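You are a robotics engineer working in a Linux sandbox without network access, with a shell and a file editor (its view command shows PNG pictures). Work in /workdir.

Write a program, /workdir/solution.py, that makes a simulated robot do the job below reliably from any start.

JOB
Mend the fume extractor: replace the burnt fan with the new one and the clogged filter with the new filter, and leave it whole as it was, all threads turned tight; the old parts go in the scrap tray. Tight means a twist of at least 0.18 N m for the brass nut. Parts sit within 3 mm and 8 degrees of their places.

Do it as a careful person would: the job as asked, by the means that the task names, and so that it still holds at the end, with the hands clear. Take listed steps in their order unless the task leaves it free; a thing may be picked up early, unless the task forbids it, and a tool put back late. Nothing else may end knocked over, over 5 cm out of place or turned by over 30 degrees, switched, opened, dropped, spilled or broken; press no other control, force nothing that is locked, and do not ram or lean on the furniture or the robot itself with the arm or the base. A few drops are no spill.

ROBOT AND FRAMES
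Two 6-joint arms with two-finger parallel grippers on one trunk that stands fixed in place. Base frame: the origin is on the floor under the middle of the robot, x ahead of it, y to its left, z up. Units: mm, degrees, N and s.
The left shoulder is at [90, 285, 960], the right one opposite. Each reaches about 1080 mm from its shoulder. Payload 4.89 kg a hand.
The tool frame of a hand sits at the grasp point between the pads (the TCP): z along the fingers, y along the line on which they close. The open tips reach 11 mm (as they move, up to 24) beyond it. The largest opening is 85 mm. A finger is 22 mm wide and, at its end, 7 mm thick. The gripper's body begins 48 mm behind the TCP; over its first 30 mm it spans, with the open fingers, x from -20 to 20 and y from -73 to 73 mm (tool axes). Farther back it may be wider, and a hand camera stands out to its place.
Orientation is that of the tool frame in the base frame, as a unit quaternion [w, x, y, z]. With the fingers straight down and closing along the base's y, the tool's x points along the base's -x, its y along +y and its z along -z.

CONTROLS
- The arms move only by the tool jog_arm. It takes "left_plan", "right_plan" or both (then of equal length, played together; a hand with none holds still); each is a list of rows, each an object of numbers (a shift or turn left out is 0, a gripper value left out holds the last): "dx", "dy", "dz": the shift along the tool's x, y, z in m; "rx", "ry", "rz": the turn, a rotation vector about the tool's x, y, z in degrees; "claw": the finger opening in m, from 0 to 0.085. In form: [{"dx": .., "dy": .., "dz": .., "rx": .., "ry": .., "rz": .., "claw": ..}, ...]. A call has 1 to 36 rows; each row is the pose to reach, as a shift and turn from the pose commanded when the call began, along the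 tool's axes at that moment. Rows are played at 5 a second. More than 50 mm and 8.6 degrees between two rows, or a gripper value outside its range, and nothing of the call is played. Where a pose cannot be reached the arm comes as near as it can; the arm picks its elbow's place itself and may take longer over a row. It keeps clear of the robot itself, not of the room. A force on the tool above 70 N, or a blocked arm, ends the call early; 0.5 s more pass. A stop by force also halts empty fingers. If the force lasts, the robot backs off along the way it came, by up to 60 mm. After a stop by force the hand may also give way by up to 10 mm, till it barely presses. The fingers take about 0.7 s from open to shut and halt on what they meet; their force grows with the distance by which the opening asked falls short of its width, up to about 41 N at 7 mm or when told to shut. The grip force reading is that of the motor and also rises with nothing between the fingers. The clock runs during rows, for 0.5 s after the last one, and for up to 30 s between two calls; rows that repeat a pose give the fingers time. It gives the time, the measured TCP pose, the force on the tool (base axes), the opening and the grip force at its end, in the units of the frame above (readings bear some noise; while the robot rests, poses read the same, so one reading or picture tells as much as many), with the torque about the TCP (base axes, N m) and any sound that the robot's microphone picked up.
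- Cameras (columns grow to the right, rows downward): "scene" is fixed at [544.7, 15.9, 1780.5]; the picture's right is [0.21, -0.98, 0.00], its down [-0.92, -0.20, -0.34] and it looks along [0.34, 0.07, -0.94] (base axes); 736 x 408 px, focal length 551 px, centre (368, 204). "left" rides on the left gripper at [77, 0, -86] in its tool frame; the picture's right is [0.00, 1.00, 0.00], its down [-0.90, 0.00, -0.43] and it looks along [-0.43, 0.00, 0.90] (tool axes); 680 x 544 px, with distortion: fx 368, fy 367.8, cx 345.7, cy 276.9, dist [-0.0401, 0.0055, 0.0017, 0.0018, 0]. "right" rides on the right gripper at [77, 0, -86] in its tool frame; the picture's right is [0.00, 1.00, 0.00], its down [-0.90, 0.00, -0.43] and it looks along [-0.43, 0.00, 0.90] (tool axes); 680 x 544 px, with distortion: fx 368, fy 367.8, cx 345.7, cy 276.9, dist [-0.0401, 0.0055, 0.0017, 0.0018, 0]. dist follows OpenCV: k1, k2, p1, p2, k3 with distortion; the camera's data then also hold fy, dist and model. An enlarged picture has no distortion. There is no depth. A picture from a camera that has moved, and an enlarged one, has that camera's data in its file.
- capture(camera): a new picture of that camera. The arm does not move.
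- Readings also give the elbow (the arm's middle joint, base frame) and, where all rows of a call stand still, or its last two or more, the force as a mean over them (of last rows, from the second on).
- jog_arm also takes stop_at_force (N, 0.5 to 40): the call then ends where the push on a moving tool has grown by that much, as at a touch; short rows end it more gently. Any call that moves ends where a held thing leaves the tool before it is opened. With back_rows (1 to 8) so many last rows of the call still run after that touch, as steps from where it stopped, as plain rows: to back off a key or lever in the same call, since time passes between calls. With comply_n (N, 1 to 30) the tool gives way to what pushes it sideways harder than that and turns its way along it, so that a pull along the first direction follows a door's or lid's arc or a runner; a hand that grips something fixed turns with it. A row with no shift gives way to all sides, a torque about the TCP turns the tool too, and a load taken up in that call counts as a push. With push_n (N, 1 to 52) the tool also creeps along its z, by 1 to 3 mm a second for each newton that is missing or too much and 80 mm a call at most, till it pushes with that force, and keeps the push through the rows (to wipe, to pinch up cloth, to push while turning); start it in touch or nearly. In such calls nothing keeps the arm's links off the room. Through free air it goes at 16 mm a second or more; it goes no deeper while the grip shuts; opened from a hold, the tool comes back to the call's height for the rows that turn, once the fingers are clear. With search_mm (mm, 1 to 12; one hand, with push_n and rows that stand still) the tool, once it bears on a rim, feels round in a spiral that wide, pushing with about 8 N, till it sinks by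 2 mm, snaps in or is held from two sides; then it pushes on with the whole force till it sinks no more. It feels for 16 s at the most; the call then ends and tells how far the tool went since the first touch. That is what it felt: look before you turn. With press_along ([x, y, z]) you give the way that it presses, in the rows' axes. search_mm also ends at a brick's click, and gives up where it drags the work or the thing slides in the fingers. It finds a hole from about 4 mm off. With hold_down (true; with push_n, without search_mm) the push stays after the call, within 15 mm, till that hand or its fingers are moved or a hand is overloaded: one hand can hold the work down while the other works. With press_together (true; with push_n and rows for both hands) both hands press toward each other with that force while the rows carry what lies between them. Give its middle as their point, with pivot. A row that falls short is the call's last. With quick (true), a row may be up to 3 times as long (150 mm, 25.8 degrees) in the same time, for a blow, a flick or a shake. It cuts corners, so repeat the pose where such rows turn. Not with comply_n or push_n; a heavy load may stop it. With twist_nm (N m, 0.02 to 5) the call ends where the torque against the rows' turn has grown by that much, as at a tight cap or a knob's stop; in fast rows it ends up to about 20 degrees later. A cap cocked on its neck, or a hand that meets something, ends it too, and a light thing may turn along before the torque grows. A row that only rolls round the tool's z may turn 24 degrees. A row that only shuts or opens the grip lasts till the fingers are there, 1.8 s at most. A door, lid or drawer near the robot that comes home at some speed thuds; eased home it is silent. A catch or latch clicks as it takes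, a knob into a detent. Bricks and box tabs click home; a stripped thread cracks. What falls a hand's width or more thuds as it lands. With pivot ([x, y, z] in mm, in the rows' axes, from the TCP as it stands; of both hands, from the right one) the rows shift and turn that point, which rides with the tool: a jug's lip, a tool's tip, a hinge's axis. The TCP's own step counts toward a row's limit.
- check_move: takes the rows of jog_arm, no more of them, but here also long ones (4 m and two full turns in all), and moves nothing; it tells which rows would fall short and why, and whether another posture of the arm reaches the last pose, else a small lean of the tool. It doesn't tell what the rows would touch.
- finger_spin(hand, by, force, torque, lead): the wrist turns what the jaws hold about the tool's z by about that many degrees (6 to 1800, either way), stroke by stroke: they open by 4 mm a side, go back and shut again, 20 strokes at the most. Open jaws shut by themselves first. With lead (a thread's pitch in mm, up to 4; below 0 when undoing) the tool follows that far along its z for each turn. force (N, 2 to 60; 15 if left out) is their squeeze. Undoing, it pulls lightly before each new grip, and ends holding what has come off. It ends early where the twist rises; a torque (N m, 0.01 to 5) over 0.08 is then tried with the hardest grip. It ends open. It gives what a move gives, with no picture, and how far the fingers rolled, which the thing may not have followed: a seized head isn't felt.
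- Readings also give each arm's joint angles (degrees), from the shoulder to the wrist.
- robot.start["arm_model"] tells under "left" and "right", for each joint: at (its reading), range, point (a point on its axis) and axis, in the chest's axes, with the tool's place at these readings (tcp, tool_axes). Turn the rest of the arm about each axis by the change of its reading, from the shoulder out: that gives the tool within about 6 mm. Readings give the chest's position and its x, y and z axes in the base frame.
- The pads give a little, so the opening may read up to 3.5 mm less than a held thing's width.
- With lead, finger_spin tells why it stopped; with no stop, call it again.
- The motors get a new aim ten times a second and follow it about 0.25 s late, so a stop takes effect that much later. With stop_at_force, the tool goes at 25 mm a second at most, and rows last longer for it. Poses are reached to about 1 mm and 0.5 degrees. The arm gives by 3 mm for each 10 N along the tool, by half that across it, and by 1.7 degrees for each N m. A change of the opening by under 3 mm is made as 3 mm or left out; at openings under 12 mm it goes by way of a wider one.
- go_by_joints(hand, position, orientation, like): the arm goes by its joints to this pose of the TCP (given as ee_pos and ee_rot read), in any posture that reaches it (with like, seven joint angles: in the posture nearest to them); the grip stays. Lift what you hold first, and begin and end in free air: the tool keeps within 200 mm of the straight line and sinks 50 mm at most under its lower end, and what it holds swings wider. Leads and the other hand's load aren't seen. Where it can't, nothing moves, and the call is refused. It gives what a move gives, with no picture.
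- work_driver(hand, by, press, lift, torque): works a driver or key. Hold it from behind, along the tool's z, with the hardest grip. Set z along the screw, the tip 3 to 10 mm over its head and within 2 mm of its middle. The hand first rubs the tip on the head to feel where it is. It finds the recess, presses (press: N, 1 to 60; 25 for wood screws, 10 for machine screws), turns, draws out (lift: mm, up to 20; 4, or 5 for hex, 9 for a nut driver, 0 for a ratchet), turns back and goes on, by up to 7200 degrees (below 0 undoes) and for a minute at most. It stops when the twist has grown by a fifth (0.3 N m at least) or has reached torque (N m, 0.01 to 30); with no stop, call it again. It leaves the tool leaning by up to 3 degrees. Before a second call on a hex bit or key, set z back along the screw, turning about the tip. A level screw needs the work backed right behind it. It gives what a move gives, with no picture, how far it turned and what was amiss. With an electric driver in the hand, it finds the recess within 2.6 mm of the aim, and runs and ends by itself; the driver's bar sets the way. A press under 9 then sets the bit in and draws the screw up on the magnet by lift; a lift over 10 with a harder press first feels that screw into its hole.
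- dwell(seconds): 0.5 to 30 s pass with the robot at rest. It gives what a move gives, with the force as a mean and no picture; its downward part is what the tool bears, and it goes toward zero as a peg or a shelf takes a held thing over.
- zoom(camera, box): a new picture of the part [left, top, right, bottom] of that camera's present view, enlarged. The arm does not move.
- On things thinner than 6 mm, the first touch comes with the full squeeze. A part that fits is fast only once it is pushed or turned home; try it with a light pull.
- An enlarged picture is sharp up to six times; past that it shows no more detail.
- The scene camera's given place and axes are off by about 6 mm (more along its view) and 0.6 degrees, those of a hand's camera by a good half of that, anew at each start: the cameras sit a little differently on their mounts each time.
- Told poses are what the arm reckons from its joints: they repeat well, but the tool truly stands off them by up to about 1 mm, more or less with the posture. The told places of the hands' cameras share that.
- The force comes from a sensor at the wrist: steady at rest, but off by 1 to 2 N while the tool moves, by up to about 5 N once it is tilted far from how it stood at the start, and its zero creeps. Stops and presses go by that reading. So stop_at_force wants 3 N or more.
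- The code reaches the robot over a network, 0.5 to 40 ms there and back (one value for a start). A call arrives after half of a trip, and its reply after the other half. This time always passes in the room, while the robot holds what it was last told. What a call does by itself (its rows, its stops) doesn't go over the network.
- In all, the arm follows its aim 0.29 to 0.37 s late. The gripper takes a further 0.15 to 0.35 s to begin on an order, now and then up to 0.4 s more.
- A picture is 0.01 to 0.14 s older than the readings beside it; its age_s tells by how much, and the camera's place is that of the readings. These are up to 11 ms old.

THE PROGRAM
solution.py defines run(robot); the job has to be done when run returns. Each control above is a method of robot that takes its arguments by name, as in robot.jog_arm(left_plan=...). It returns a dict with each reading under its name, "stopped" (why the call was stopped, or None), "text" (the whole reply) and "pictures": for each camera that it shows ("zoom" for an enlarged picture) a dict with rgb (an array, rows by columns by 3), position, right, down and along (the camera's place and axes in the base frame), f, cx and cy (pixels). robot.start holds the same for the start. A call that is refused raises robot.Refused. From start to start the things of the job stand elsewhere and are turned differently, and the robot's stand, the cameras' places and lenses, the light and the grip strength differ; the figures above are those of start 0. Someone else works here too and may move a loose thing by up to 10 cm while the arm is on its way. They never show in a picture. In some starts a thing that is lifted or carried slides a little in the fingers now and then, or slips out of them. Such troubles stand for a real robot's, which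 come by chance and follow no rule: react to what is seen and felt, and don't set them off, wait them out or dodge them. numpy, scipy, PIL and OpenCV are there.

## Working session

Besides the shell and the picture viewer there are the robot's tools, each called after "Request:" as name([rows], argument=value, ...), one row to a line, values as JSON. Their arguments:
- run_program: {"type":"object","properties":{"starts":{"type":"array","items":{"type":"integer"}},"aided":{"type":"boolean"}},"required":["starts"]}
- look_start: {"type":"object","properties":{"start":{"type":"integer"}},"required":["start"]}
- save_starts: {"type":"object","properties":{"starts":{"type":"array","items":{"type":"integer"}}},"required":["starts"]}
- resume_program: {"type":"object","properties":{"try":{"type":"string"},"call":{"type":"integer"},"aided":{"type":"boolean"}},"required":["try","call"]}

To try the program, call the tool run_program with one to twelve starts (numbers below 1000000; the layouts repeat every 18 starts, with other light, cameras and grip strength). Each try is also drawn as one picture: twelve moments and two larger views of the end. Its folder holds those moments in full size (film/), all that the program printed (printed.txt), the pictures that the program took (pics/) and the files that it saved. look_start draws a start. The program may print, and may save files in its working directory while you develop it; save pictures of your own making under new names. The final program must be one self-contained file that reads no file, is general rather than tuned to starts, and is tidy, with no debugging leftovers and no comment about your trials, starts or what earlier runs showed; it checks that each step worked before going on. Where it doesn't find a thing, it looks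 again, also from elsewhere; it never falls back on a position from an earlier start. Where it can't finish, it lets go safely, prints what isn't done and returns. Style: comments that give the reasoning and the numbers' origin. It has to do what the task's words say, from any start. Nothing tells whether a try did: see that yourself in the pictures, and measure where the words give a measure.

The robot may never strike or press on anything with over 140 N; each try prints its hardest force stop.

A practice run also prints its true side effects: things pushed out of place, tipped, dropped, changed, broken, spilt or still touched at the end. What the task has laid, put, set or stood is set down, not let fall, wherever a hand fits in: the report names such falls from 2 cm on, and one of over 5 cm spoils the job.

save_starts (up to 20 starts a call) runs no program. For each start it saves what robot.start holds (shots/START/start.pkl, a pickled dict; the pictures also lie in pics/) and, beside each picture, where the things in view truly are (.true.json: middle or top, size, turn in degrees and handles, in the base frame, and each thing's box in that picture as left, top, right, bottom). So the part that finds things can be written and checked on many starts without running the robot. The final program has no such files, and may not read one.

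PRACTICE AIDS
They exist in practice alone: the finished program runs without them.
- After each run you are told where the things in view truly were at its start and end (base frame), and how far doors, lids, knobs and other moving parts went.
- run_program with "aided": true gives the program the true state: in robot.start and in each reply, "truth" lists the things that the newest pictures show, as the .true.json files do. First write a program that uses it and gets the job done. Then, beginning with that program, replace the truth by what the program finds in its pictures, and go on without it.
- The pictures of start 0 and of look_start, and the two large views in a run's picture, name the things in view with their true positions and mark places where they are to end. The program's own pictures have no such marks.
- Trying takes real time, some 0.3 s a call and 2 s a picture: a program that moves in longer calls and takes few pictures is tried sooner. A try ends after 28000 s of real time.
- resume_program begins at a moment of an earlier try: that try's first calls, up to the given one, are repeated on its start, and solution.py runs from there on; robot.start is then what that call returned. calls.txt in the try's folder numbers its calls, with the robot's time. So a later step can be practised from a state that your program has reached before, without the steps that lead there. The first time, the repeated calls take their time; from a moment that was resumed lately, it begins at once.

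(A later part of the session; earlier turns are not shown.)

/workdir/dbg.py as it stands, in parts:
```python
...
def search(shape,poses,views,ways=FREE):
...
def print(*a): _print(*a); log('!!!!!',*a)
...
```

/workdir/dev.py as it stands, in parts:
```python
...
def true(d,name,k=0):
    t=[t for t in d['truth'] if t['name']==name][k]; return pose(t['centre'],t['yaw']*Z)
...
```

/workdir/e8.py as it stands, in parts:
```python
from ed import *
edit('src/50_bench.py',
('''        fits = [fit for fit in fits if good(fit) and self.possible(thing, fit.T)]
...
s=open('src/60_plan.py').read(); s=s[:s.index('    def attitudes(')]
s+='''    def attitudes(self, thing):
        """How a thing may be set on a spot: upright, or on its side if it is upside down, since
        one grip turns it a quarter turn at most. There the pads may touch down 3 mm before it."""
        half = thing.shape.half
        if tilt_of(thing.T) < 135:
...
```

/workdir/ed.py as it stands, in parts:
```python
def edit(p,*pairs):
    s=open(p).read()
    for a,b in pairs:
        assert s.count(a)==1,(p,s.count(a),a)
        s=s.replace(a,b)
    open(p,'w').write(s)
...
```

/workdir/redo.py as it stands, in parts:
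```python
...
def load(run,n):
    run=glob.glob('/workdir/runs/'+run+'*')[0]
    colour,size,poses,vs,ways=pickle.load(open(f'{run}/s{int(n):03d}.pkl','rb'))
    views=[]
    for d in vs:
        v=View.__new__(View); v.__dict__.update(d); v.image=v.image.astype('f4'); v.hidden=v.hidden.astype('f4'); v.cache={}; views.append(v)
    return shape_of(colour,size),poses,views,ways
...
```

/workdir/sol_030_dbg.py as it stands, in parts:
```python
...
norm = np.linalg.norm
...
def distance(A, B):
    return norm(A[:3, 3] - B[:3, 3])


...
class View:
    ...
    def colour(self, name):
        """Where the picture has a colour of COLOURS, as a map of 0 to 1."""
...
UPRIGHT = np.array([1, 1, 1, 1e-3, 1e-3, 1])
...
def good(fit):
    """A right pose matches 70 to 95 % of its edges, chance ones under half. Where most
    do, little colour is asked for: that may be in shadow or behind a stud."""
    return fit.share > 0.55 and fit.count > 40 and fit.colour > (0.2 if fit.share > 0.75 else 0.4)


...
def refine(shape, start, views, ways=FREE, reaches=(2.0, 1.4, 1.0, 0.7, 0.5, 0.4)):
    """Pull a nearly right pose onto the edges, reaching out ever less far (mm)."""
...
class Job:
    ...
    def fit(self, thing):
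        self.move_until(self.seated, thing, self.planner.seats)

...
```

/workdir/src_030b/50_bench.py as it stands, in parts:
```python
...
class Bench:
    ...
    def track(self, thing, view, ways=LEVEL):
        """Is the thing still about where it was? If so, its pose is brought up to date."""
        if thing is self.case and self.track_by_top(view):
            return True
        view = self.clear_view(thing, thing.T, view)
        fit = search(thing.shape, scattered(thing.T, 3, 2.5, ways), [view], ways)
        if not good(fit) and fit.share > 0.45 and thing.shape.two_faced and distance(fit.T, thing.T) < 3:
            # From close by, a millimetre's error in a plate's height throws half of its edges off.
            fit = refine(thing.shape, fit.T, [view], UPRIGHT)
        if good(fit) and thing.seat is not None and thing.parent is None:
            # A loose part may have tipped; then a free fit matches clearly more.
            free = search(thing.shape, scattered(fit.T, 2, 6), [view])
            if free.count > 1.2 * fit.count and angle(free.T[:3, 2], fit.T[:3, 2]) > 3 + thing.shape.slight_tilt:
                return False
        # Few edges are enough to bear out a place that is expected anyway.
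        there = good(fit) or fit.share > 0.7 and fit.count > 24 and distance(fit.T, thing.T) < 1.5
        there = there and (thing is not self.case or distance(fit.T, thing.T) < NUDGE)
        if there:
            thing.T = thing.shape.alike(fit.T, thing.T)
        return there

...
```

View /workdir/view/a.png

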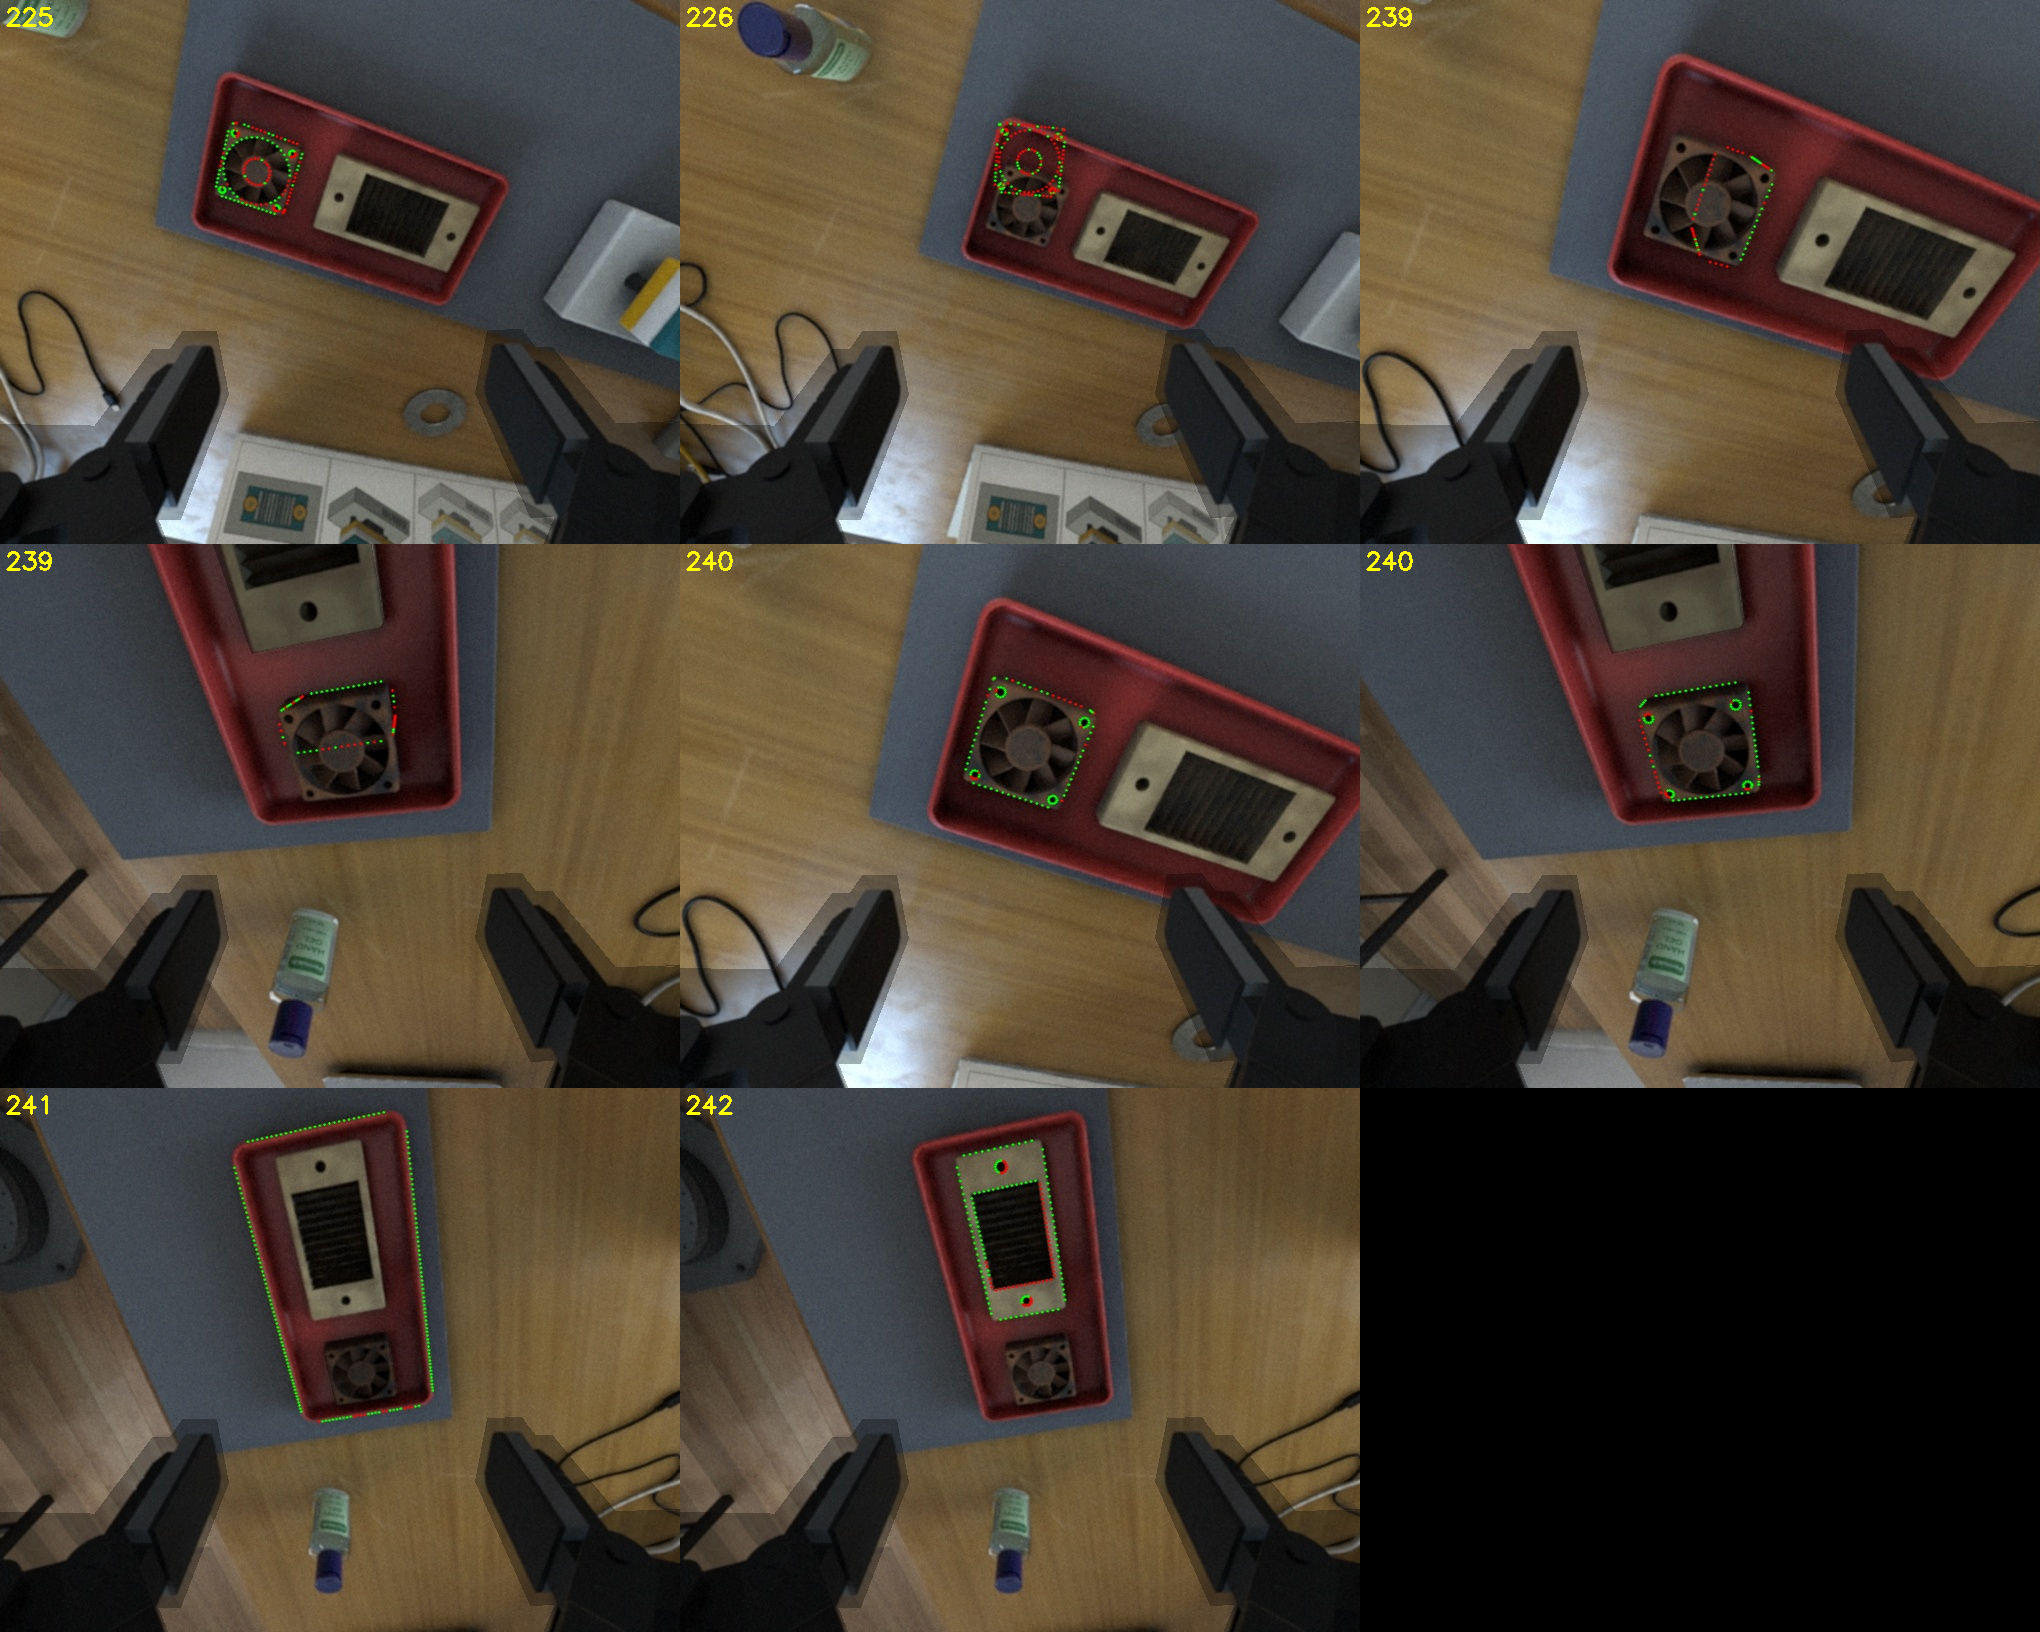

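```bash
cd /workdir && cat dbg.py inj.py && grep -hE "confirm (brown|blue)" runs/02[4-9]_*/log.txt runs/030_*/log.txt | grep -v BAD | awk '{print}' | python -c "
import sys,re
rows=[]
for l in sys.stdin:
    m=re.search(r'confirm (\w+) 50 \[(.*?)\] y(\S+) t(\S+) s(\S+) n(\d+) c(\S+) q(\S+)',l)
    if m:
        t=float(m[4]); rows.append((m[1],round(t),float(m[5]),int(m[6]),float(m[8]),round(int(m[6])*float(m[8])),m[2]))
for r in sorted(rows,key=lambda r:r[5]):
    if r[5]<110: print(r)
print(len(rows))
"
```

```text
# ---- development only ----
import pickle, time, sys
np.set_printoptions(precision=1, suppress=True, linewidth=200)
LOG=open('log.txt','w')
def log(*a): LOG.write(' '.join(map(str,a))+'\n'); LOG.flush()
def brief(T): return 'None' if T is None else '%s y%.1f t%.1f'%(T[:3,3],yaw_of(T),tilt_of(T))
_search=search; _n=[0]
def search(shape,poses,views,ways=FREE):
    fit=_search(shape,poses,views,ways); _n[0]+=1
    who=sys._getframe(1).f_code.co_name
    log('   #%d'%_n[0],who,shape.colour,int(shape.size[0]),brief(fit.T),'s%.2f n%d c%.2f q%.2f'%fit[1:],'' if good(fit) else 'BAD','| from',poses[0,:3,3])
    ims=[]
    for v in views:
        im=v.image.astype('u1').copy(); im[v.hidden>0]=im[v.hidden>0]*0.7
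        if fit.T is not None:
            m=match_edges(shape,fit.T,v,.4); uv=v.project(apply(fit.T,m.points)); ok=m.found&(np.abs(misses([m],fit.T))<max(shape.tolerance,.6/v.scale_at(fit.T[:3,3])))
            for p,o in zip(uv,ok): cv2.circle(im,(int(p[0]*16),int(p[1]*16)),12,(0,255,0) if o else (255,0,0),-1,cv2.LINE_AA,4)
        ims.append(im)
    cv2.imwrite('s%03d.jpg'%_n[0],np.hstack(ims)[...,::-1])
    if not good(fit) and who!='spot':
        vs=[dict(v.__dict__,image=v.image.astype('u1'),hidden=v.hidden.astype('u1'),cache={}) for v in views]
        pickle.dump((shape.colour,shape.size,poses[:600],vs,ways),open('s%03d.pkl'%_n[0],'wb'))
    return fit
_take=Arm.take
def take(self,reply):
    _take(self,reply)
    extra=[l for l in reply['text'].split('\n') if not l.startswith(('t:','left_','right_','chest')) and 'joints allow' not in l]
    f=sys._getframe(1); names=[]
    while f and len(names)<4: names.append(f.f_code.co_name); f=f.f_back
    if reply['stopped'] or extra and 'picture' not in str(extra) or 'travel' not in names:
        log('%.0fs'%reply['t'],self.side[0],[n for n in names if n not in('play','go')][0],self.T[:3,3],'w',self.opening,'F',reply[self.side+'_contact_force'],'G',reply[self.side+'_grasp_force'],self.stop[:60],[e[:170] for e in extra if e[:30] not in self.stop] or '')
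Arm.take=take
_solve=solve_mount
def solve_mount(mount,parts,sightings):
    r=_solve(mount,parts,sightings); log('mount',r[0][:3,3]-mount[:3,3],brief(r[1]),'%.2f'%r[2],len(sightings)); return r
import builtins
_print=builtins.print
def print(*a): _print(*a); log('!!!!!',*a)
_bg=Planner.best_grasp
def best_grasp(self,thing,goals):
    t0=time.time(); p=_bg(self,thing,goals)
    log('  plan',thing.name,'cost %.1f'%p.cost,p.arm and p.arm.side,p.opening,p.arm and 'lean %.0f'%angle((thing.T@p.grasp)[:3,2],-Z),'%.1fs'%(time.time()-t0)); return p
Planner.best_grasp=best_grasp
_fo=Job.fit_on
def fit_on(self,arm,goal):
    _fo(self,arm,goal); log('  off seat',np.round(self.off_seat(arm.held),2))
Job.fit_on=fit_on
_ins=Job.insist
def insist(self,step):
    log('=====',getattr(step,'func',step).__name__,[a.name for a in getattr(step,'args',())],time.strftime('%H:%M:%S'),'cpu %.0f'%time.process_time()); return _ins(self,step)
Job.insist=insist
_spin=Arm.spin
def spin(self,**k):
    t=_spin(self,**k); log('   moment',self.reply[self.side+'_moment'],repr(self.reply.get('fingers rolled')),k); return t
Arm.spin=spin

_tip=Bench.tray_in_place
def tray_in_place(self,view):
    r=_tip(self,view); log('   tray_in_place',r)
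    if not r: pickle.dump((dict(view.__dict__,cache={}),[(t.name,t.T) for t in self.known()]),open('tip%03d.pkl'%_n[0],'wb'))
    return r
Bench.tray_in_place=tray_in_place


# ---- development only: drops at random, like the room's own ----
DROP=0.42; _S={'due':None,'t':0,'cpu':0}; TRUTH={}
_hold=Arm.hold
def hold(self,thing):
    _hold(self,thing)
    rng=_S.setdefault('rng',np.random.default_rng(int(self.robot.start['pictures']['scene']['rgb'].sum())))
    _S['due']=_S['t']+rng.uniform(2.5,14) if rng.random()<DROP else None; _S['arm']=self
Arm.hold=hold
class Spy:
    def __init__(s,r): s.r=r
    def __getattr__(s,k):
        a=getattr(s.r,k)
        if k not in('capture','jog_arm','finger_spin'): return a
        def f(**kw):
            arm=_S.get('arm'); now=_S['t']+time.process_time()-_S['cpu']
            if k=='jog_arm' and _S['due'] and arm.held and arm.side+'_plan' in kw and 'claw' not in kw[arm.side+'_plan'][0]:
                rows=kw[arm.side+'_plan']; n=max(int((_S['due']-now)/0.2),0)
                if n<len(rows):
                    _S['due']=None; w=(arm.held.shape.size[1]+5)/1000
                    rows=[dict(r,claw=w) if i>=n else r for i,r in enumerate(rows[:n+3])]
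                    if n==0: rows=[dict(dx=0,claw=w)]*2+rows[:1]
                    r=a(**{**kw,arm.side+'_plan':rows}); arm.take(r)
                    log('>>>>> drop',arm.held.name,brief(arm.held.T))
                    r=dict(a(**{arm.side+'_plan':[dict(dx=0,claw=0)]*2})); r['stopped']='the held thing left the tool'
                    _S.update(t=r['t'],cpu=time.process_time()); return r
            r=a(**kw); _S.update(t=r.get('t',now),cpu=time.process_time())
            if k=='capture':
                t=r.get('truth') or []
                TRUTH['last']=t.get('things',t) if isinstance(t,dict) else t
            return r
        return f
_hunt=Bench.hunt
def hunt(self,thing,*a,**k):
    try: return _hunt(self,thing,*a,**k)
    finally:
        if self.surveyed:
            log('   HUNTED #%d'%_n[0],thing.name,'LOST' if thing.lost else brief(thing.T),'TRUE',[(t['centre'],t.get('yaw'),t.get('tilt')) for t in TRUTH.get('last',[]) if thing.name.split()[-1] in t['name'] and (thing.name.split()[0] in t['name'] or 'nut' in t['name'] or len(thing.name.split())==1) and (thing.lost or norm(t['centre']-thing.T[:3,3])<40)])
Bench.hunt=hunt
_bp=Planner.best_push
def best_push(self,thing):
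    t0=time.time(); p=_bp(self,thing); log('  PUSH',thing.name,'cost %.1f'%p.cost,p.arm and p.arm.side,brief(p.start),p.shift,'%.1fs'%(time.time()-t0)); return p
Planner.best_push=best_push
_run=run
def run(robot): _run(Spy(robot))
('blue', 82, 0.57, 73, 0.29, 21, '724.1 163.1 749.5')
('blue', 102, 0.55, 49, 0.47, 23, '952.7 239.9 748.1')
('blue', 95, 0.58, 59, 0.4, 24, '952.4 253.3 757.2')
('blue', 90, 0.58, 74, 0.34, 25, '703.5 150.6 785.8')
('blue', 82, 0.57, 73, 0.36, 26, '705.3 158.7 769.9')
('blue', 88, 0.55, 75, 0.35, 26, '718.5 149.  779.4')
('blue', 90, 0.59, 75, 0.35, 26, '703.5 150.6 785.8')
('blue', 92, 0.57, 73, 0.37, 27, '717.4 148.6 780.8')
('blue', 61, 0.61, 50, 0.54, 27, '728.7  72.2 733.2')
('blue', 91, 0.65, 83, 0.37, 31, '717.4 149.4 785.7')
('blue', 90, 0.56, 98, 0.34, 33, '717.7 150.6 787. ')
('blue', 90, 0.75, 71, 0.46, 33, '699.6 146.1 786. ')
('blue', 90, 0.61, 78, 0.43, 34, '707.1 150.  786.4')
('blue', 82, 0.59, 75, 0.47, 35, '842.6 135.1 745.6')
('blue', 68, 0.77, 57, 0.62, 35, '965.2 241.7 736.2')
('blue', 96, 0.63, 69, 0.53, 37, '957.6 240.5 746.4')
('blue', 89, 0.66, 100, 0.39, 39, '717.1 150.6 786.5')
('blue', 89, 0.65, 99, 0.39, 39, '717.2 150.6 786.5')
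('blue', 90, 0.68, 87, 0.45, 39, '716.9 150.4 787.6')
('brown', 98, 0.62, 76, 0.51, 39, ' 925.2 -140.4  760.5')
('blue', 90, 0.7, 89, 0.46, 41, '717.  150.3 787.7')
('blue', 90, 0.64, 96, 0.44, 42, '717.3 149.  787.6')
('blue', 90, 0.62, 110, 0.39, 43, '713.5 150.3 785.8')
('blue', 90, 0.63, 111, 0.4, 44, '713.5 150.3 785.8')
('blue', 90, 0.72, 92, 0.48, 44, '717.1 150.3 787.2')
('blue', 90, 0.73, 94, 0.48, 45, '702.3 148.5 787.4')
('blue', 90, 0.66, 99, 0.45, 45, '717.3 149.  787.6')
('blue', 90, 0.73, 93, 0.48, 45, '717.1 150.3 787.1')
('blue', 90, 0.68, 104, 0.45, 47, '699.3 145.7 786.8')
('blue', 90, 0.64, 100, 0.48, 48, '702.1 149.4 786.7')
('blue', 90, 0.69, 105, 0.46, 48, '699.3 145.7 786.8')
('blue', 90, 0.61, 108, 0.46, 50, '699.2 145.3 787.7')
('blue', 90, 0.72, 119, 0.45, 54, '702.2 150.9 786.7')
('blue', 90, 0.6, 134, 0.41, 55, '703.3 150.  787. ')
('blue', 92, 0.56, 125, 0.46, 58, '607.9 201.8 787.5')
('blue', 90, 0.62, 140, 0.42, 59, '703.3 150.1 787. ')
('blue', 90, 0.68, 120, 0.49, 59, '699.2 144.6 787.8')
('blue', 90, 0.79, 101, 0.61, 62, '715.  146.9 787.3')
('blue', 90, 0.79, 101, 0.61, 62, '715.1 146.9 787.3')
('blue', 90, 0.8, 102, 0.62, 63, '712.3 144.9 786.5')
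('blue', 90, 0.6, 144, 0.45, 65, '699.3 145.4 787. ')
('blue', 90, 0.6, 145, 0.45, 65, '699.3 145.4 787. ')
('blue', 90, 0.81, 104, 0.63, 66, '712.3 144.9 786.5')
('blue', 90, 0.69, 131, 0.53, 69, '706.5 149.8 786.4')
('blue', 90, 0.87, 111, 0.64, 71, '607.6 201.1 787.5')
('blue', 90, 0.87, 111, 0.64, 71, '607.6 201.1 787.6')
('blue', 90, 0.85, 109, 0.69, 75, '705.8 151.4 786.6')
('blue', 90, 0.86, 110, 0.68, 75, '757.7 102.1 786.5')
('blue', 90, 0.86, 110, 0.68, 75, '757.7 102.1 786.4')
('blue', 90, 0.85, 109, 0.71, 77, '713.1 148.  786.9')
('blue', 90, 0.8, 121, 0.65, 79, '706.5 149.8 786.3')
('blue', 90, 0.78, 126, 0.65, 82, '708.2 153.  786.6')
('blue', 90, 0.88, 112, 0.73, 82, '713.1 148.  786.9')
('blue', 90, 0.63, 152, 0.55, 84, '744.4 202.8 785.9')
('blue', 90, 0.84, 128, 0.68, 87, '706.5 149.8 786.3')
('blue', 90, 0.94, 120, 0.74, 89, '711.7 145.5 786.5')
('blue', 90, 0.65, 156, 0.57, 89, '756.5 250.6 786.3')
('blue', 90, 0.94, 120, 0.75, 90, '711.7 145.5 786.5')
('blue', 90, 0.92, 118, 0.77, 91, '705.2 155.8 786.6')
('blue', 90, 0.69, 166, 0.55, 91, '718.  149.3 787.5')
('blue', 90, 0.69, 166, 0.55, 91, '718.  149.3 787.5')
('blue', 90, 0.94, 120, 0.78, 94, '705.2 155.8 786.6')
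('blue', 90, 0.8, 141, 0.71, 100, '744.4 202.9 785.9')
('blue', 90, 0.79, 145, 0.7, 102, '715.6 146.7 787. ')
('blue', 90, 0.8, 147, 0.7, 103, '715.6 146.7 787. ')
('blue', 90, 0.8, 141, 0.74, 104, '756.5 250.6 786.3')
('blue', 80, 0.7, 167, 0.62, 104, '597.9 186.7 797.3')
('blue', 90, 0.85, 150, 0.72, 108, '709.4 150.8 786.5')
243
```

```bash
cd /workdir && for f in runs/02[3-9]_*/log.txt runs/030_*/log.txt; do awk -v f=$f '/=====/{st=$2} /track|check_grip/{print st, $0, f}' $f; done | python -c "
import sys,re,collections
import numpy as np
D=collections.defaultdict(list)
for l in sys.stdin:
    m=re.search(r'^(\w+)\s+#(\d+) (\w+) (\w+) (\d+) \[(.*?)\] y(\S+) t(\S+) s(\S+) n(\d+) c(\S+) q(\S+).*from \[(.*?)\] (\S+)',l)
    if m:
        p=np.array(m[6].split(),float); q=np.array(m[13].split(),float)
        if np.linalg.norm(p-q)<2.5 or m[3]=='check_grip':
            D[(m[1],m[3],m[4],m[5])].append((float(m[9]),int(m[10]),m[14].split('/')[1]+'#'+m[2]))
for k in sorted(D):
    v=sorted(D[k]); s=np.array([x[0] for x in v])
    print(k,len(v),'med %.2f p5 %.2f'%(np.median(s),np.percentile(s,5)),'<0.58:',(s<0.58).sum(), [(x[0],x[1]) for x in v[:4]])
"
```

```text
('check_scrap', 'track', 'brown', '50') 27 med 0.83 p5 0.60 <0.58: 1 [(0.55, 96), (0.58, 102), (0.64, 112), (0.64, 113)]
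('check_scrap', 'track', 'red', '210') 26 med 0.89 p5 0.76 <0.58: 0 [(0.75, 182), (0.76, 185), (0.77, 188), (0.77, 188)]
('check_scrap', 'track', 'tan', '112') 26 med 0.84 p5 0.69 <0.58: 0 [(0.59, 107), (0.68, 121), (0.7, 127), (0.72, 131)]
('fit', 'check_grip', 'blue', '50') 93 med 0.90 p5 0.82 <0.58: 0 [(0.73, 96), (0.76, 99), (0.79, 106), (0.8, 97)]
('fit', 'check_grip', 'teal', '112') 86 med 0.89 p5 0.81 <0.58: 0 [(0.75, 123), (0.76, 125), (0.76, 126), (0.78, 128)]
('fit', 'check_grip', 'white', '112') 85 med 0.95 p5 0.84 <0.58: 0 [(0.8, 125), (0.8, 132), (0.82, 120), (0.83, 125)]
('fit', 'check_grip', 'yellow', '112') 96 med 0.97 p5 0.86 <0.58: 0 [(0.82, 116), (0.82, 116), (0.83, 117), (0.84, 119)]
('fit', 'track', 'blue', '50') 165 med 0.85 p5 0.76 <0.58: 0 [(0.66, 117), (0.68, 119), (0.69, 116), (0.7, 124)]
('fit', 'track', 'brown', '50') 35 med 0.87 p5 0.84 <0.58: 0 [(0.81, 143), (0.84, 147), (0.84, 147), (0.84, 147)]
('fit', 'track', 'red', '210') 35 med 0.85 p5 0.79 <0.58: 0 [(0.77, 187), (0.79, 192), (0.79, 192), (0.79, 193)]
('fit', 'track', 'tan', '112') 35 med 0.88 p5 0.77 <0.58: 0 [(0.77, 141), (0.77, 141), (0.77, 141), (0.77, 141)]
('fit', 'track', 'teal', '112') 229 med 0.95 p5 0.82 <0.58: 1 [(0.55, 100), (0.65, 118), (0.73, 132), (0.74, 48)]
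('fit', 'track', 'white', '112') 210 med 0.99 p5 0.87 <0.58: 0 [(0.74, 134), (0.78, 142), (0.83, 151), (0.85, 154)]
('fit', 'track', 'white', '160') 346 med 1.00 p5 0.83 <0.58: 0 [(0.75, 88), (0.76, 71), (0.76, 102), (0.77, 79)]
('fit', 'track', 'yellow', '112') 214 med 0.99 p5 0.90 <0.58: 1 [(0.57, 44), (0.59, 44), (0.8, 128), (0.85, 136)]
('fit', 'track', 'yellow', '26') 110 med 0.86 p5 0.65 <0.58: 3 [(0.39, 37), (0.52, 25), (0.53, 38), (0.65, 43)]
('fit', 'track_by_top', 'teal', '112') 20 med 0.84 p5 0.73 <0.58: 0 [(0.73, 132), (0.73, 133), (0.79, 144), (0.81, 147)]
('fit', 'track_by_top', 'white', '112') 25 med 0.92 p5 0.85 <0.58: 0 [(0.79, 143), (0.85, 155), (0.86, 157), (0.87, 158)]
('fit', 'track_by_top', 'yellow', '112') 29 med 0.91 p5 0.86 <0.58: 0 [(0.85, 136), (0.86, 24), (0.86, 25), (0.86, 138)]
('park', 'check_grip', 'blue', '50') 22 med 0.93 p5 0.75 <0.58: 0 [(0.73, 44), (0.75, 103), (0.79, 109), (0.86, 50)]
('park', 'check_grip', 'teal', '112') 94 med 0.91 p5 0.87 <0.58: 0 [(0.82, 136), (0.84, 139), (0.86, 140), (0.87, 143)]
('park', 'check_grip', 'white', '112') 15 med 0.95 p5 0.90 <0.58: 0 [(0.9, 145), (0.9, 145), (0.91, 139), (0.91, 150)]
('park', 'check_grip', 'yellow', '112') 92 med 0.99 p5 0.96 <0.58: 0 [(0.88, 126), (0.94, 132), (0.94, 132), (0.94, 133)]
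('park', 'check_grip', 'yellow', '26') 236 med 1.00 p5 0.96 <0.58: 0 [(0.72, 41), (0.73, 41), (0.74, 42), (0.84, 46)]
('park', 'track', 'blue', '50') 62 med 0.84 p5 0.67 <0.58: 0 [(0.6, 43), (0.64, 60), (0.65, 57), (0.67, 59)]
('park', 'track', 'red', '210') 26 med 0.92 p5 0.75 <0.58: 0 [(0.75, 182), (0.75, 183), (0.76, 186), (0.77, 189)]
('park', 'track', 'tan', '112') 3 med 0.85 p5 0.78 <0.58: 0 [(0.77, 140), (0.85, 154), (0.85, 155)]
('park', 'track', 'teal', '112') 134 med 0.85 p5 0.77 <0.58: 0 [(0.7, 127), (0.71, 130), (0.72, 131), (0.73, 132)]
('park', 'track', 'white', '112') 77 med 0.98 p5 0.83 <0.58: 1 [(0.38, 45), (0.77, 137), (0.82, 138), (0.83, 38)]
('park', 'track', 'white', '160') 133 med 1.00 p5 0.89 <0.58: 0 [(0.73, 44), (0.78, 73), (0.78, 76), (0.82, 95)]
('park', 'track', 'yellow', '112') 135 med 0.93 p5 0.79 <0.58: 0 [(0.73, 117), (0.74, 118), (0.78, 124), (0.78, 124)]
('park', 'track', 'yellow', '26') 745 med 0.93 p5 0.65 <0.58: 15 [(0.46, 33), (0.48, 59), (0.49, 59), (0.49, 60)]
('park', 'track_by_top', 'tan', '112') 1 med 0.88 p5 0.88 <0.58: 0 [(0.88, 99)]
('park', 'track_by_top', 'teal', '112') 502 med 0.95 p5 0.79 <0.58: 0 [(0.66, 62), (0.68, 124), (0.69, 126), (0.71, 130)]
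('park', 'track_by_top', 'yellow', '112') 57 med 0.88 p5 0.77 <0.58: 0 [(0.72, 116), (0.74, 119), (0.75, 120), (0.77, 123)]
('scrap', 'check_grip', 'brown', '50') 114 med 0.92 p5 0.83 <0.58: 0 [(0.76, 97), (0.79, 96), (0.82, 99), (0.82, 99)]
('scrap', 'check_grip', 'tan', '112') 107 med 0.94 p5 0.88 <0.58: 0 [(0.84, 135), (0.87, 136), (0.88, 137), (0.88, 137)]
('scrap', 'track', 'blue', '50') 35 med 0.78 p5 0.73 <0.58: 0 [(0.72, 127), (0.73, 103), (0.73, 129), (0.74, 130)]
('scrap', 'track', 'brown', '50') 240 med 0.89 p5 0.73 <0.58: 1 [(0.55, 73), (0.59, 103), (0.61, 107), (0.62, 109)]
('scrap', 'track', 'red', '210') 14 med 0.84 p5 0.76 <0.58: 0 [(0.75, 184), (0.76, 185), (0.76, 186), (0.78, 190)]
('scrap', 'track', 'tan', '112') 142 med 0.88 p5 0.72 <0.58: 1 [(0.53, 97), (0.7, 127), (0.7, 128), (0.7, 128)]
('scrap', 'track', 'teal', '112') 34 med 0.84 p5 0.76 <0.58: 0 [(0.65, 28), (0.75, 39), (0.77, 140), (0.79, 143)]
('scrap', 'track', 'white', '112') 34 med 0.95 p5 0.92 <0.58: 0 [(0.91, 164), (0.91, 165), (0.92, 168), (0.92, 168)]
('scrap', 'track', 'white', '160') 100 med 0.98 p5 0.81 <0.58: 0 [(0.67, 75), (0.7, 73), (0.74, 75), (0.8, 87)]
('scrap', 'track', 'yellow', '112') 30 med 0.95 p5 0.74 <0.58: 0 [(0.72, 116), (0.74, 118), (0.74, 119), (0.75, 120)]
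('scrap', 'track', 'yellow', '26') 52 med 0.80 p5 0.57 <0.58: 5 [(0.51, 37), (0.56, 40), (0.57, 41), (0.57, 41)]
('scrap', 'track_by_top', 'tan', '112') 56 med 0.85 p5 0.73 <0.58: 1 [(0.53, 96), (0.7, 128), (0.72, 131), (0.73, 132)]
('scrap', 'track_by_top', 'yellow', '112') 1 med 0.80 p5 0.80 <0.58: 0 [(0.8, 119)]
('screw_on', 'check_grip', 'yellow', '26') 167 med 1.00 p5 0.96 <0.58: 0 [(0.93, 50), (0.94, 50), (0.96, 50), (0.96, 50)]
('screw_on', 'track', 'brown', '50') 18 med 0.85 p5 0.82 <0.58: 0 [(0.82, 145), (0.82, 145), (0.84, 147), (0.84, 147)]
('screw_on', 'track', 'red', '210') 18 med 0.84 p5 0.81 <0.58: 0 [(0.8, 188), (0.81, 191), (0.82, 193), (0.82, 193)]
('screw_on', 'track', 'tan', '112') 18 med 0.81 p5 0.79 <0.58: 0 [(0.77, 141), (0.79, 143), (0.79, 144), (0.79, 144)]
('screw_on', 'track', 'white', '160') 202 med 0.93 p5 0.83 <0.58: 0 [(0.74, 66), (0.76, 28), (0.76, 67), (0.77, 30)]
('screw_on', 'track', 'yellow', '26') 699 med 0.93 p5 0.82 <0.58: 2 [(0.3, 28), (0.43, 28), (0.6, 48), (0.62, 58)]
('screw_on', 'track_by_top', 'teal', '112') 462 med 0.94 p5 0.79 <0.58: 0 [(0.61, 42), (0.67, 64), (0.68, 39), (0.69, 99)]
('step', 'check_grip', 'blue', '50') 149 med 0.86 p5 0.66 <0.58: 3 [(0.5, 18), (0.51, 28), (0.55, 31), (0.58, 15)]
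('step', 'check_grip', 'yellow', '26') 49 med 0.84 p5 0.67 <0.58: 2 [(0.49, 23), (0.52, 28), (0.67, 22), (0.67, 37)]
('step', 'track', 'blue', '50') 387 med 0.81 p5 0.65 <0.58: 11 [(0.41, 72), (0.42, 27), (0.45, 50), (0.47, 81)]
('step', 'track', 'red', '210') 113 med 0.93 p5 0.77 <0.58: 0 [(0.74, 181), (0.75, 183), (0.75, 184), (0.75, 184)]
('step', 'track', 'white', '112') 224 med 0.98 p5 0.89 <0.58: 0 [(0.82, 149), (0.84, 153), (0.85, 63), (0.85, 118)]
('step', 'track', 'white', '160') 17 med 0.93 p5 0.89 <0.58: 0 [(0.87, 40), (0.9, 43), (0.9, 52), (0.9, 56)]
('step', 'track', 'yellow', '26') 234 med 0.79 p5 0.50 <0.58: 39 [(0.25, 18), (0.33, 16), (0.36, 26), (0.39, 28)]
('step', 'track_by_top', 'teal', '112') 105 med 0.87 p5 0.72 <0.58: 0 [(0.68, 28), (0.68, 36), (0.72, 71), (0.72, 71)]
```

```bash
cd /workdir && python - <<'P'
from ed import *
edit('src/50_bench.py',
("""        # Few edges are enough to bear out a place that is expected anyway.
        there = good(fit) or fit.share > 0.7 and fit.count > 24 and distance(fit.T, thing.T) < 1.5
""","""        # Less bears out a place that is expected anyway: few edges, or faint ones in the right colour.
        fair = fit.share > 0.7 and fit.count > 24 or fit.share > 0.48 and fit.count > 70 and fit.colour > 0.8
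        there = good(fit) or fair and distance(fit.T, thing.T) < 1.5
"""))
P
for f in runs/02[3-9]_*/log.txt runs/030_*/log.txt; do awk -v f=$f '/=====/{st=$2} / track /{print st, $0, f}' $f; done | python -c "
import sys,re
import numpy as np
for l in sys.stdin:
    m=re.search(r'^(\w+)\s+#(\d+) (\w+) (\w+) (\d+) \[(.*?)\] y(\S+) t(\S+) s(\S+) n(\d+) c(\S+) q(\S+).*from \[(.*?)\] (\S+)',l)
    if m and 'BAD' in l:
        p=np.array(m[6].split(),float); q=np.array(m[13].split(),float)
        if float(m[9])>0.4 and int(m[10])>60 and float(m[11])>0.7: print('%.1f'%np.linalg.norm(p-q),l.strip())
"
```

```text
0.3 scrap    #267 track brown 50 [ 856.6 -253.5  775.5] y-92.1 t0.0 s0.55 n73 c1.00 q0.40 BAD | from [ 856.6 -253.8  775.5] runs/024_start1009/log.txt
0.2 step    #60 track blue 50 [706.3 151.4 790.3] y1.8 t90.0 s0.41 n72 c0.89 q0.28 BAD | from [706.3 151.2 790.3] runs/025_start1011/log.txt
2.3 step    #141 track blue 50 [708.2 149.  790.3] y-0.1 t90.0 s0.47 n81 c0.82 q0.40 BAD | from [709.2 151.1 790.3] runs/025_start1011/log.txt
5.5 step    #223 track blue 50 [608.3 206.5 791.1] y-179.5 t90.0 s0.45 n79 c0.88 q0.34 BAD | from [607.4 201.1 791.1] runs/025_start1015/log.txt
1.9 park    #160 track yellow 26 [833.7 -11.1 769.7] y64.4 t180.0 s0.50 n61 c1.00 q0.48 BAD | from [832.5 -12.6 769.7] runs/027_start1017/log.txt
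0.4 park    #202 track yellow 26 [ 723.9 -120.9  768.8] y-19.6 t180.0 s0.51 n62 c0.97 q0.45 BAD | from [ 724.1 -121.2  768.8] runs/027_start1017/log.txt
37.2 park    #192 track blue 50 [531.7 -61.3 772. ] y12.7 t0.0 s0.52 n92 c0.99 q0.41 BAD | from [550.8 -93.2 772. ] runs/028_start1014/log.txt
0.2 scrap    #114 track tan 112 [665.5  49.7 840.4] y-89.5 t0.0 s0.53 n97 c1.00 q0.49 BAD | from [665.7  49.8 840.4] runs/029_start1025/log.txt
0.4 fit    #281 track teal 112 [ 560.9 -114.9  766.8] y-88.6 t0.0 s0.55 n100 c1.00 q0.47 BAD | from [ 561.3 -114.9  766.8] runs/029_start1025/log.txt
0.9 check_scrap    #225 track brown 50 [ 887.7 -287.   776.8] y-90.0 t0.0 s0.55 n96 c1.00 q0.50 BAD | from [ 886.9 -287.4  776.8] runs/030_start76/log.txt
```

```bash
cd /workdir && python - <<'P'
from ed import *
edit('src/50_bench.py',
("""        if not good(fit) and fit.share > 0.45 and thing.shape.two_faced and distance(fit.T, thing.T) < 3:
            # From close by, a millimetre's error in a plate's height throws half of its edges off.
            fit = refine(thing.shape, fit.T, [view], UPRIGHT)
""",""))
P
ls shots | head -30; ls shots/0 shots/0/pics; python - <<'P'
import json,glob
for f in sorted(glob.glob('/workdir/shots/0/pics/*scene*.true.json')):
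    d=json.load(open(f))
    d=d.get('things',d) if isinstance(d,dict) else d
    for t in d:
        if any(k in json.dumps(t) for k in ('fan','filter','grille','nut','goal','scrap')): print(t)
P
```

```text
0
1
10
11
12
13
14
15
16
17
2
3
4
5
6
7
8
9
shots/0:
pics
start.pkl

shots/0/pics:
000_left.json
000_left.png
000_left.true.json
000_right.json
000_right.png
000_right.true.json
000_scene.json
000_scene.png
000_scene.true.json
{'name': 'new fan', 'centre': [777.0, 346.0, 772.0], 'size': [50.0, 50.0, 20.0], 'yaw': -139.0, 'tilt': 0, 'foot_top_z': [762.0, 782.0], 'box': [206, 219, 242, 255]}
{'name': 'fan duct', 'centre': [867.0, 50.0, 825.0], 'size': [112.0, 56.0, 14.0], 'yaw': -90.0, 'tilt': 0, 'foot_top_z': [818.0, 832.0], 'box': [354, 222, 415, 238]}
{'name': 'new filter', 'centre': [899.0, 231.0, 770.0], 'size': [112.0, 56.0, 16.0], 'yaw': -99.0, 'tilt': 0, 'foot_top_z': [762.0, 778.0], 'box': [267, 168, 331, 214]}
{'name': 'intake grille', 'centre': [867.0, 50.0, 853.0], 'size': [112.0, 56.0, 10.0], 'yaw': -90.0, 'tilt': 0, 'foot_top_z': [848.0, 858.0], 'box': [354, 190, 422, 233]}
{'name': 'brass nut', 'centre': [867.0, 95.0, 866.0], 'size': [26.0, 26.0, 15.0], 'yaw': -90.0, 'tilt': 0, 'foot_top_z': [858.0, 873.0], 'box': [356, 195, 371, 211]}
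{'name': 'brass nut', 'centre': [867.0, 5.0, 866.0], 'size': [26.0, 26.0, 15.0], 'yaw': -90.0, 'tilt': 0, 'foot_top_z': [858.0, 873.0], 'box': [406, 206, 421, 222]}
{'name': 'burnt fan', 'centre': [867.0, 50.0, 808.0], 'size': [50.0, 50.0, 20.0], 'yaw': -90.0, 'tilt': 0, 'foot_top_z': [798.0, 818.0], 'box': [371, 229, 398, 236]}
{'name': 'clogged filter', 'centre': [867.0, 50.0, 840.0], 'size': [112.0, 56.0, 16.0], 'yaw': -90.0, 'tilt': 0, 'foot_top_z': [832.0, 848.0], 'box': [354, 197, 416, 235]}
{'name': 'scrap', 'top': [887.0, -220.0, 766.0], 'size': [204.0, 104.0], 'yaw': -90.0}
{'name': 'scrap tray', 'centre': [887.0, -220.0, 774.0], 'size': [210.0, 110.0, 24.0], 'yaw': -90.0, 'tilt': 0, 'foot_top_z': [762.0, 786.0], 'box': [469, 205, 588, 284]}
```

View /workdir/start0/pics/000_left.png

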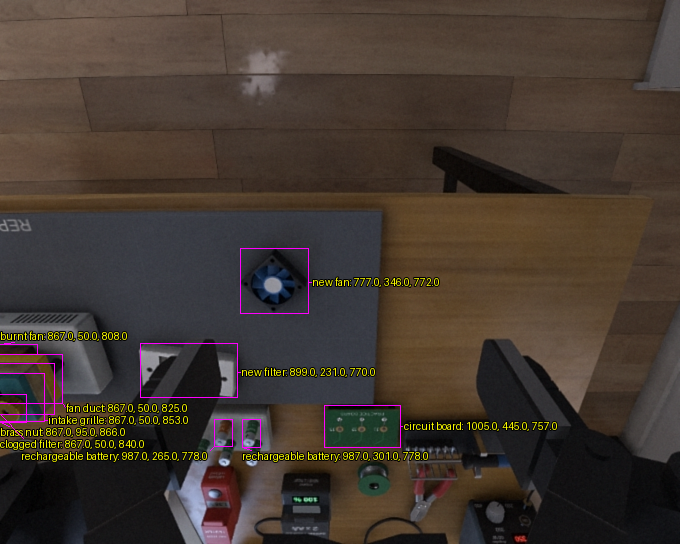

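```bash
cd /workdir && grep -E "confirm blue|track brown|track blue" runs/030_start72/log.txt | head -20; ls runs/030_start72/pics | wc -l; ls runs/030_start72/pics | head; ls runs | head -40; ls view
```

```text
   #39 confirm blue 50 [776.8 346.4 772.2] y41.3 t0.2 s0.84 n294 c0.93 q0.72  | from [776.2 346.6 770.5]
   #101 track brown 50 [866.5  50.5 808.1] y90.0 t0.0 s0.95 n168 c0.91 q0.87  | from [866.6  50.3 808.1]
   #103 track brown 50 [866.4  50.3 808.1] y90.0 t0.0 s0.95 n163 c0.93 q0.87  | from [866.4  50.1 808.1]
   #107 track brown 50 [ 888.  -151.5  776.2] y89.9 t0.0 s0.97 n170 c0.96 q0.89  | from [ 888.1 -151.5  776.2]
   #108 track blue 50 [776.9 346.5 772.2] y41.5 t0.0 s0.85 n149 c0.85 q0.76  | from [776.8 346.4 772.2]
   #109 track blue 50 [777.  346.4 772.1] y41.5 t0.4 s0.86 n151 c0.85 q0.77  | from [776.9 346.5 772.2]
   #110 track blue 50 [777.2 346.4 772.2] y41.2 t0.0 s0.88 n149 c0.85 q0.80  | from [776.9 346.5 772.2]
   #111 track blue 50 [777.2 346.4 772.2] y41.3 t0.3 s0.89 n150 c0.85 q0.81  | from [777.2 346.4 772.2]
   #118 track blue 50 [866.6  49.6 807.5] y0.4 t0.6 s0.90 n158 c0.66 q0.86  | from [866.7  49.7 807.5]
   #212 track brown 50 [ 888.3 -151.9  776.2] y89.9 t0.0 s0.87 n153 c0.99 q0.78  | from [ 888.  -151.7  776.2]
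254
000_left.json
000_left.png
000_right.json
000_right.png
000_scene.json
000_scene.png
004_scene.json
004_scene.png
007_left.json
007_left.png
002_start1
003_start1
004_start1
005_start1
006_start1
007_start1
008_start1
009_start1
010_start0
010_start11
010_start13
010_start14
010_start2
010_start3
010_start5
010_start6
010_start7
010_start8
011_start1
012_start0
013_start5
014_start5
015_start19
015_start23
015_start24
015_start27
015_start30
015_start32
016_start9
017_start5
018_start5
019_start5
020_start5
021_start0
021_start12
021_start6
021_start9
022_start37
022_start38
022_start44
a.png
b.png
scenes0.png
scenes1.png
scenes2.png
```

```bash
cd /workdir && cat > fanview.py <<'P'
import sys,glob,json,re,numpy as np,cv2
# rectified top views of the new fan (true pose) from the pictures of a run
def rect(png,c,yaw,z,half=30,px=5):
    j=json.load(open(png[:-4]+'.json')); im=cv2.imread(png)
    s=np.arange(-half*px,half*px)/px; u,v=np.meshgrid(s,-s); a=np.radians(yaw)
    P=np.stack([c[0]+u*np.cos(a)-v*np.sin(a),c[1]+u*np.sin(a)+v*np.cos(a),np.full_like(u,z)],-1)
    R=np.array([j['right'],j['down'],j['along']]); L=(P-np.array(j['position']))@R.T
    if L[...,2].min()<30: return None,0
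    x,y=L[...,0]/L[...,2],L[...,1]/L[...,2]; r2=x*x+y*y; k=j.get('dist',[0]*5); f=1+r2*(k[0]+r2*k[1])
    U,V=x*f*j['f']+j['cx'],y*f*j.get('fy',j['f'])+j['cy']
    if U.min()<0 or V.min()<0 or U.max()>im.shape[1] or V.max()>im.shape[0]: return None,0
    return cv2.remap(im,U.astype('f4'),V.astype('f4'),cv2.INTER_CUBIC),L[...,2].mean()
T={72:((777,346),-139,(867,50)),73:((706,200),-132,(817,-50)),75:((809,113),-162,(817,-50)),76:((922,178),-29,(867,50)),77:((616,80),22,(717,0)),78:((551,-93),2,(667,-100))}
rows=[]
for s,(c,yaw,case) in T.items():
    row=[]
    ps=sorted(glob.glob(f'runs/030_start{s}/pics/*[tf]t.png')+glob.glob(f'runs/030_start{s}/pics/*right.png'))
    ps=sorted(set(ps))
    L=[(p,)+rect(p,c,yaw,780) for p in ps if int(p.split('/')[-1][:3])<110]
    L=sorted([l for l in L if l[1] is not None],key=lambda l:l[2])[:2]
    row+=[l[1] for l in L]
    L=[(p,)+rect(p,case,-90,816) for p in ps if 200<int(p.split('/')[-1][:3])<260]
    L=[l for l in L if l[1] is not None and l[2]<190]
    def brown(im): b,g,r=im[100:200,100:200].reshape(-1,3).mean(0); return r>b*1.1 and r<110
    L=[l for l in L if brown(l[1])][:1]
    row+=[cv2.convertScaleAbs(l[1],alpha=2) for l in L]
    while len(row)<3: row.append(np.zeros((300,300,3),'u1'))
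    rows.append(np.vstack(row))
cv2.imwrite('view/a.png',np.hstack(rows))
P
python fanview.py
```

```text
(no output)
```

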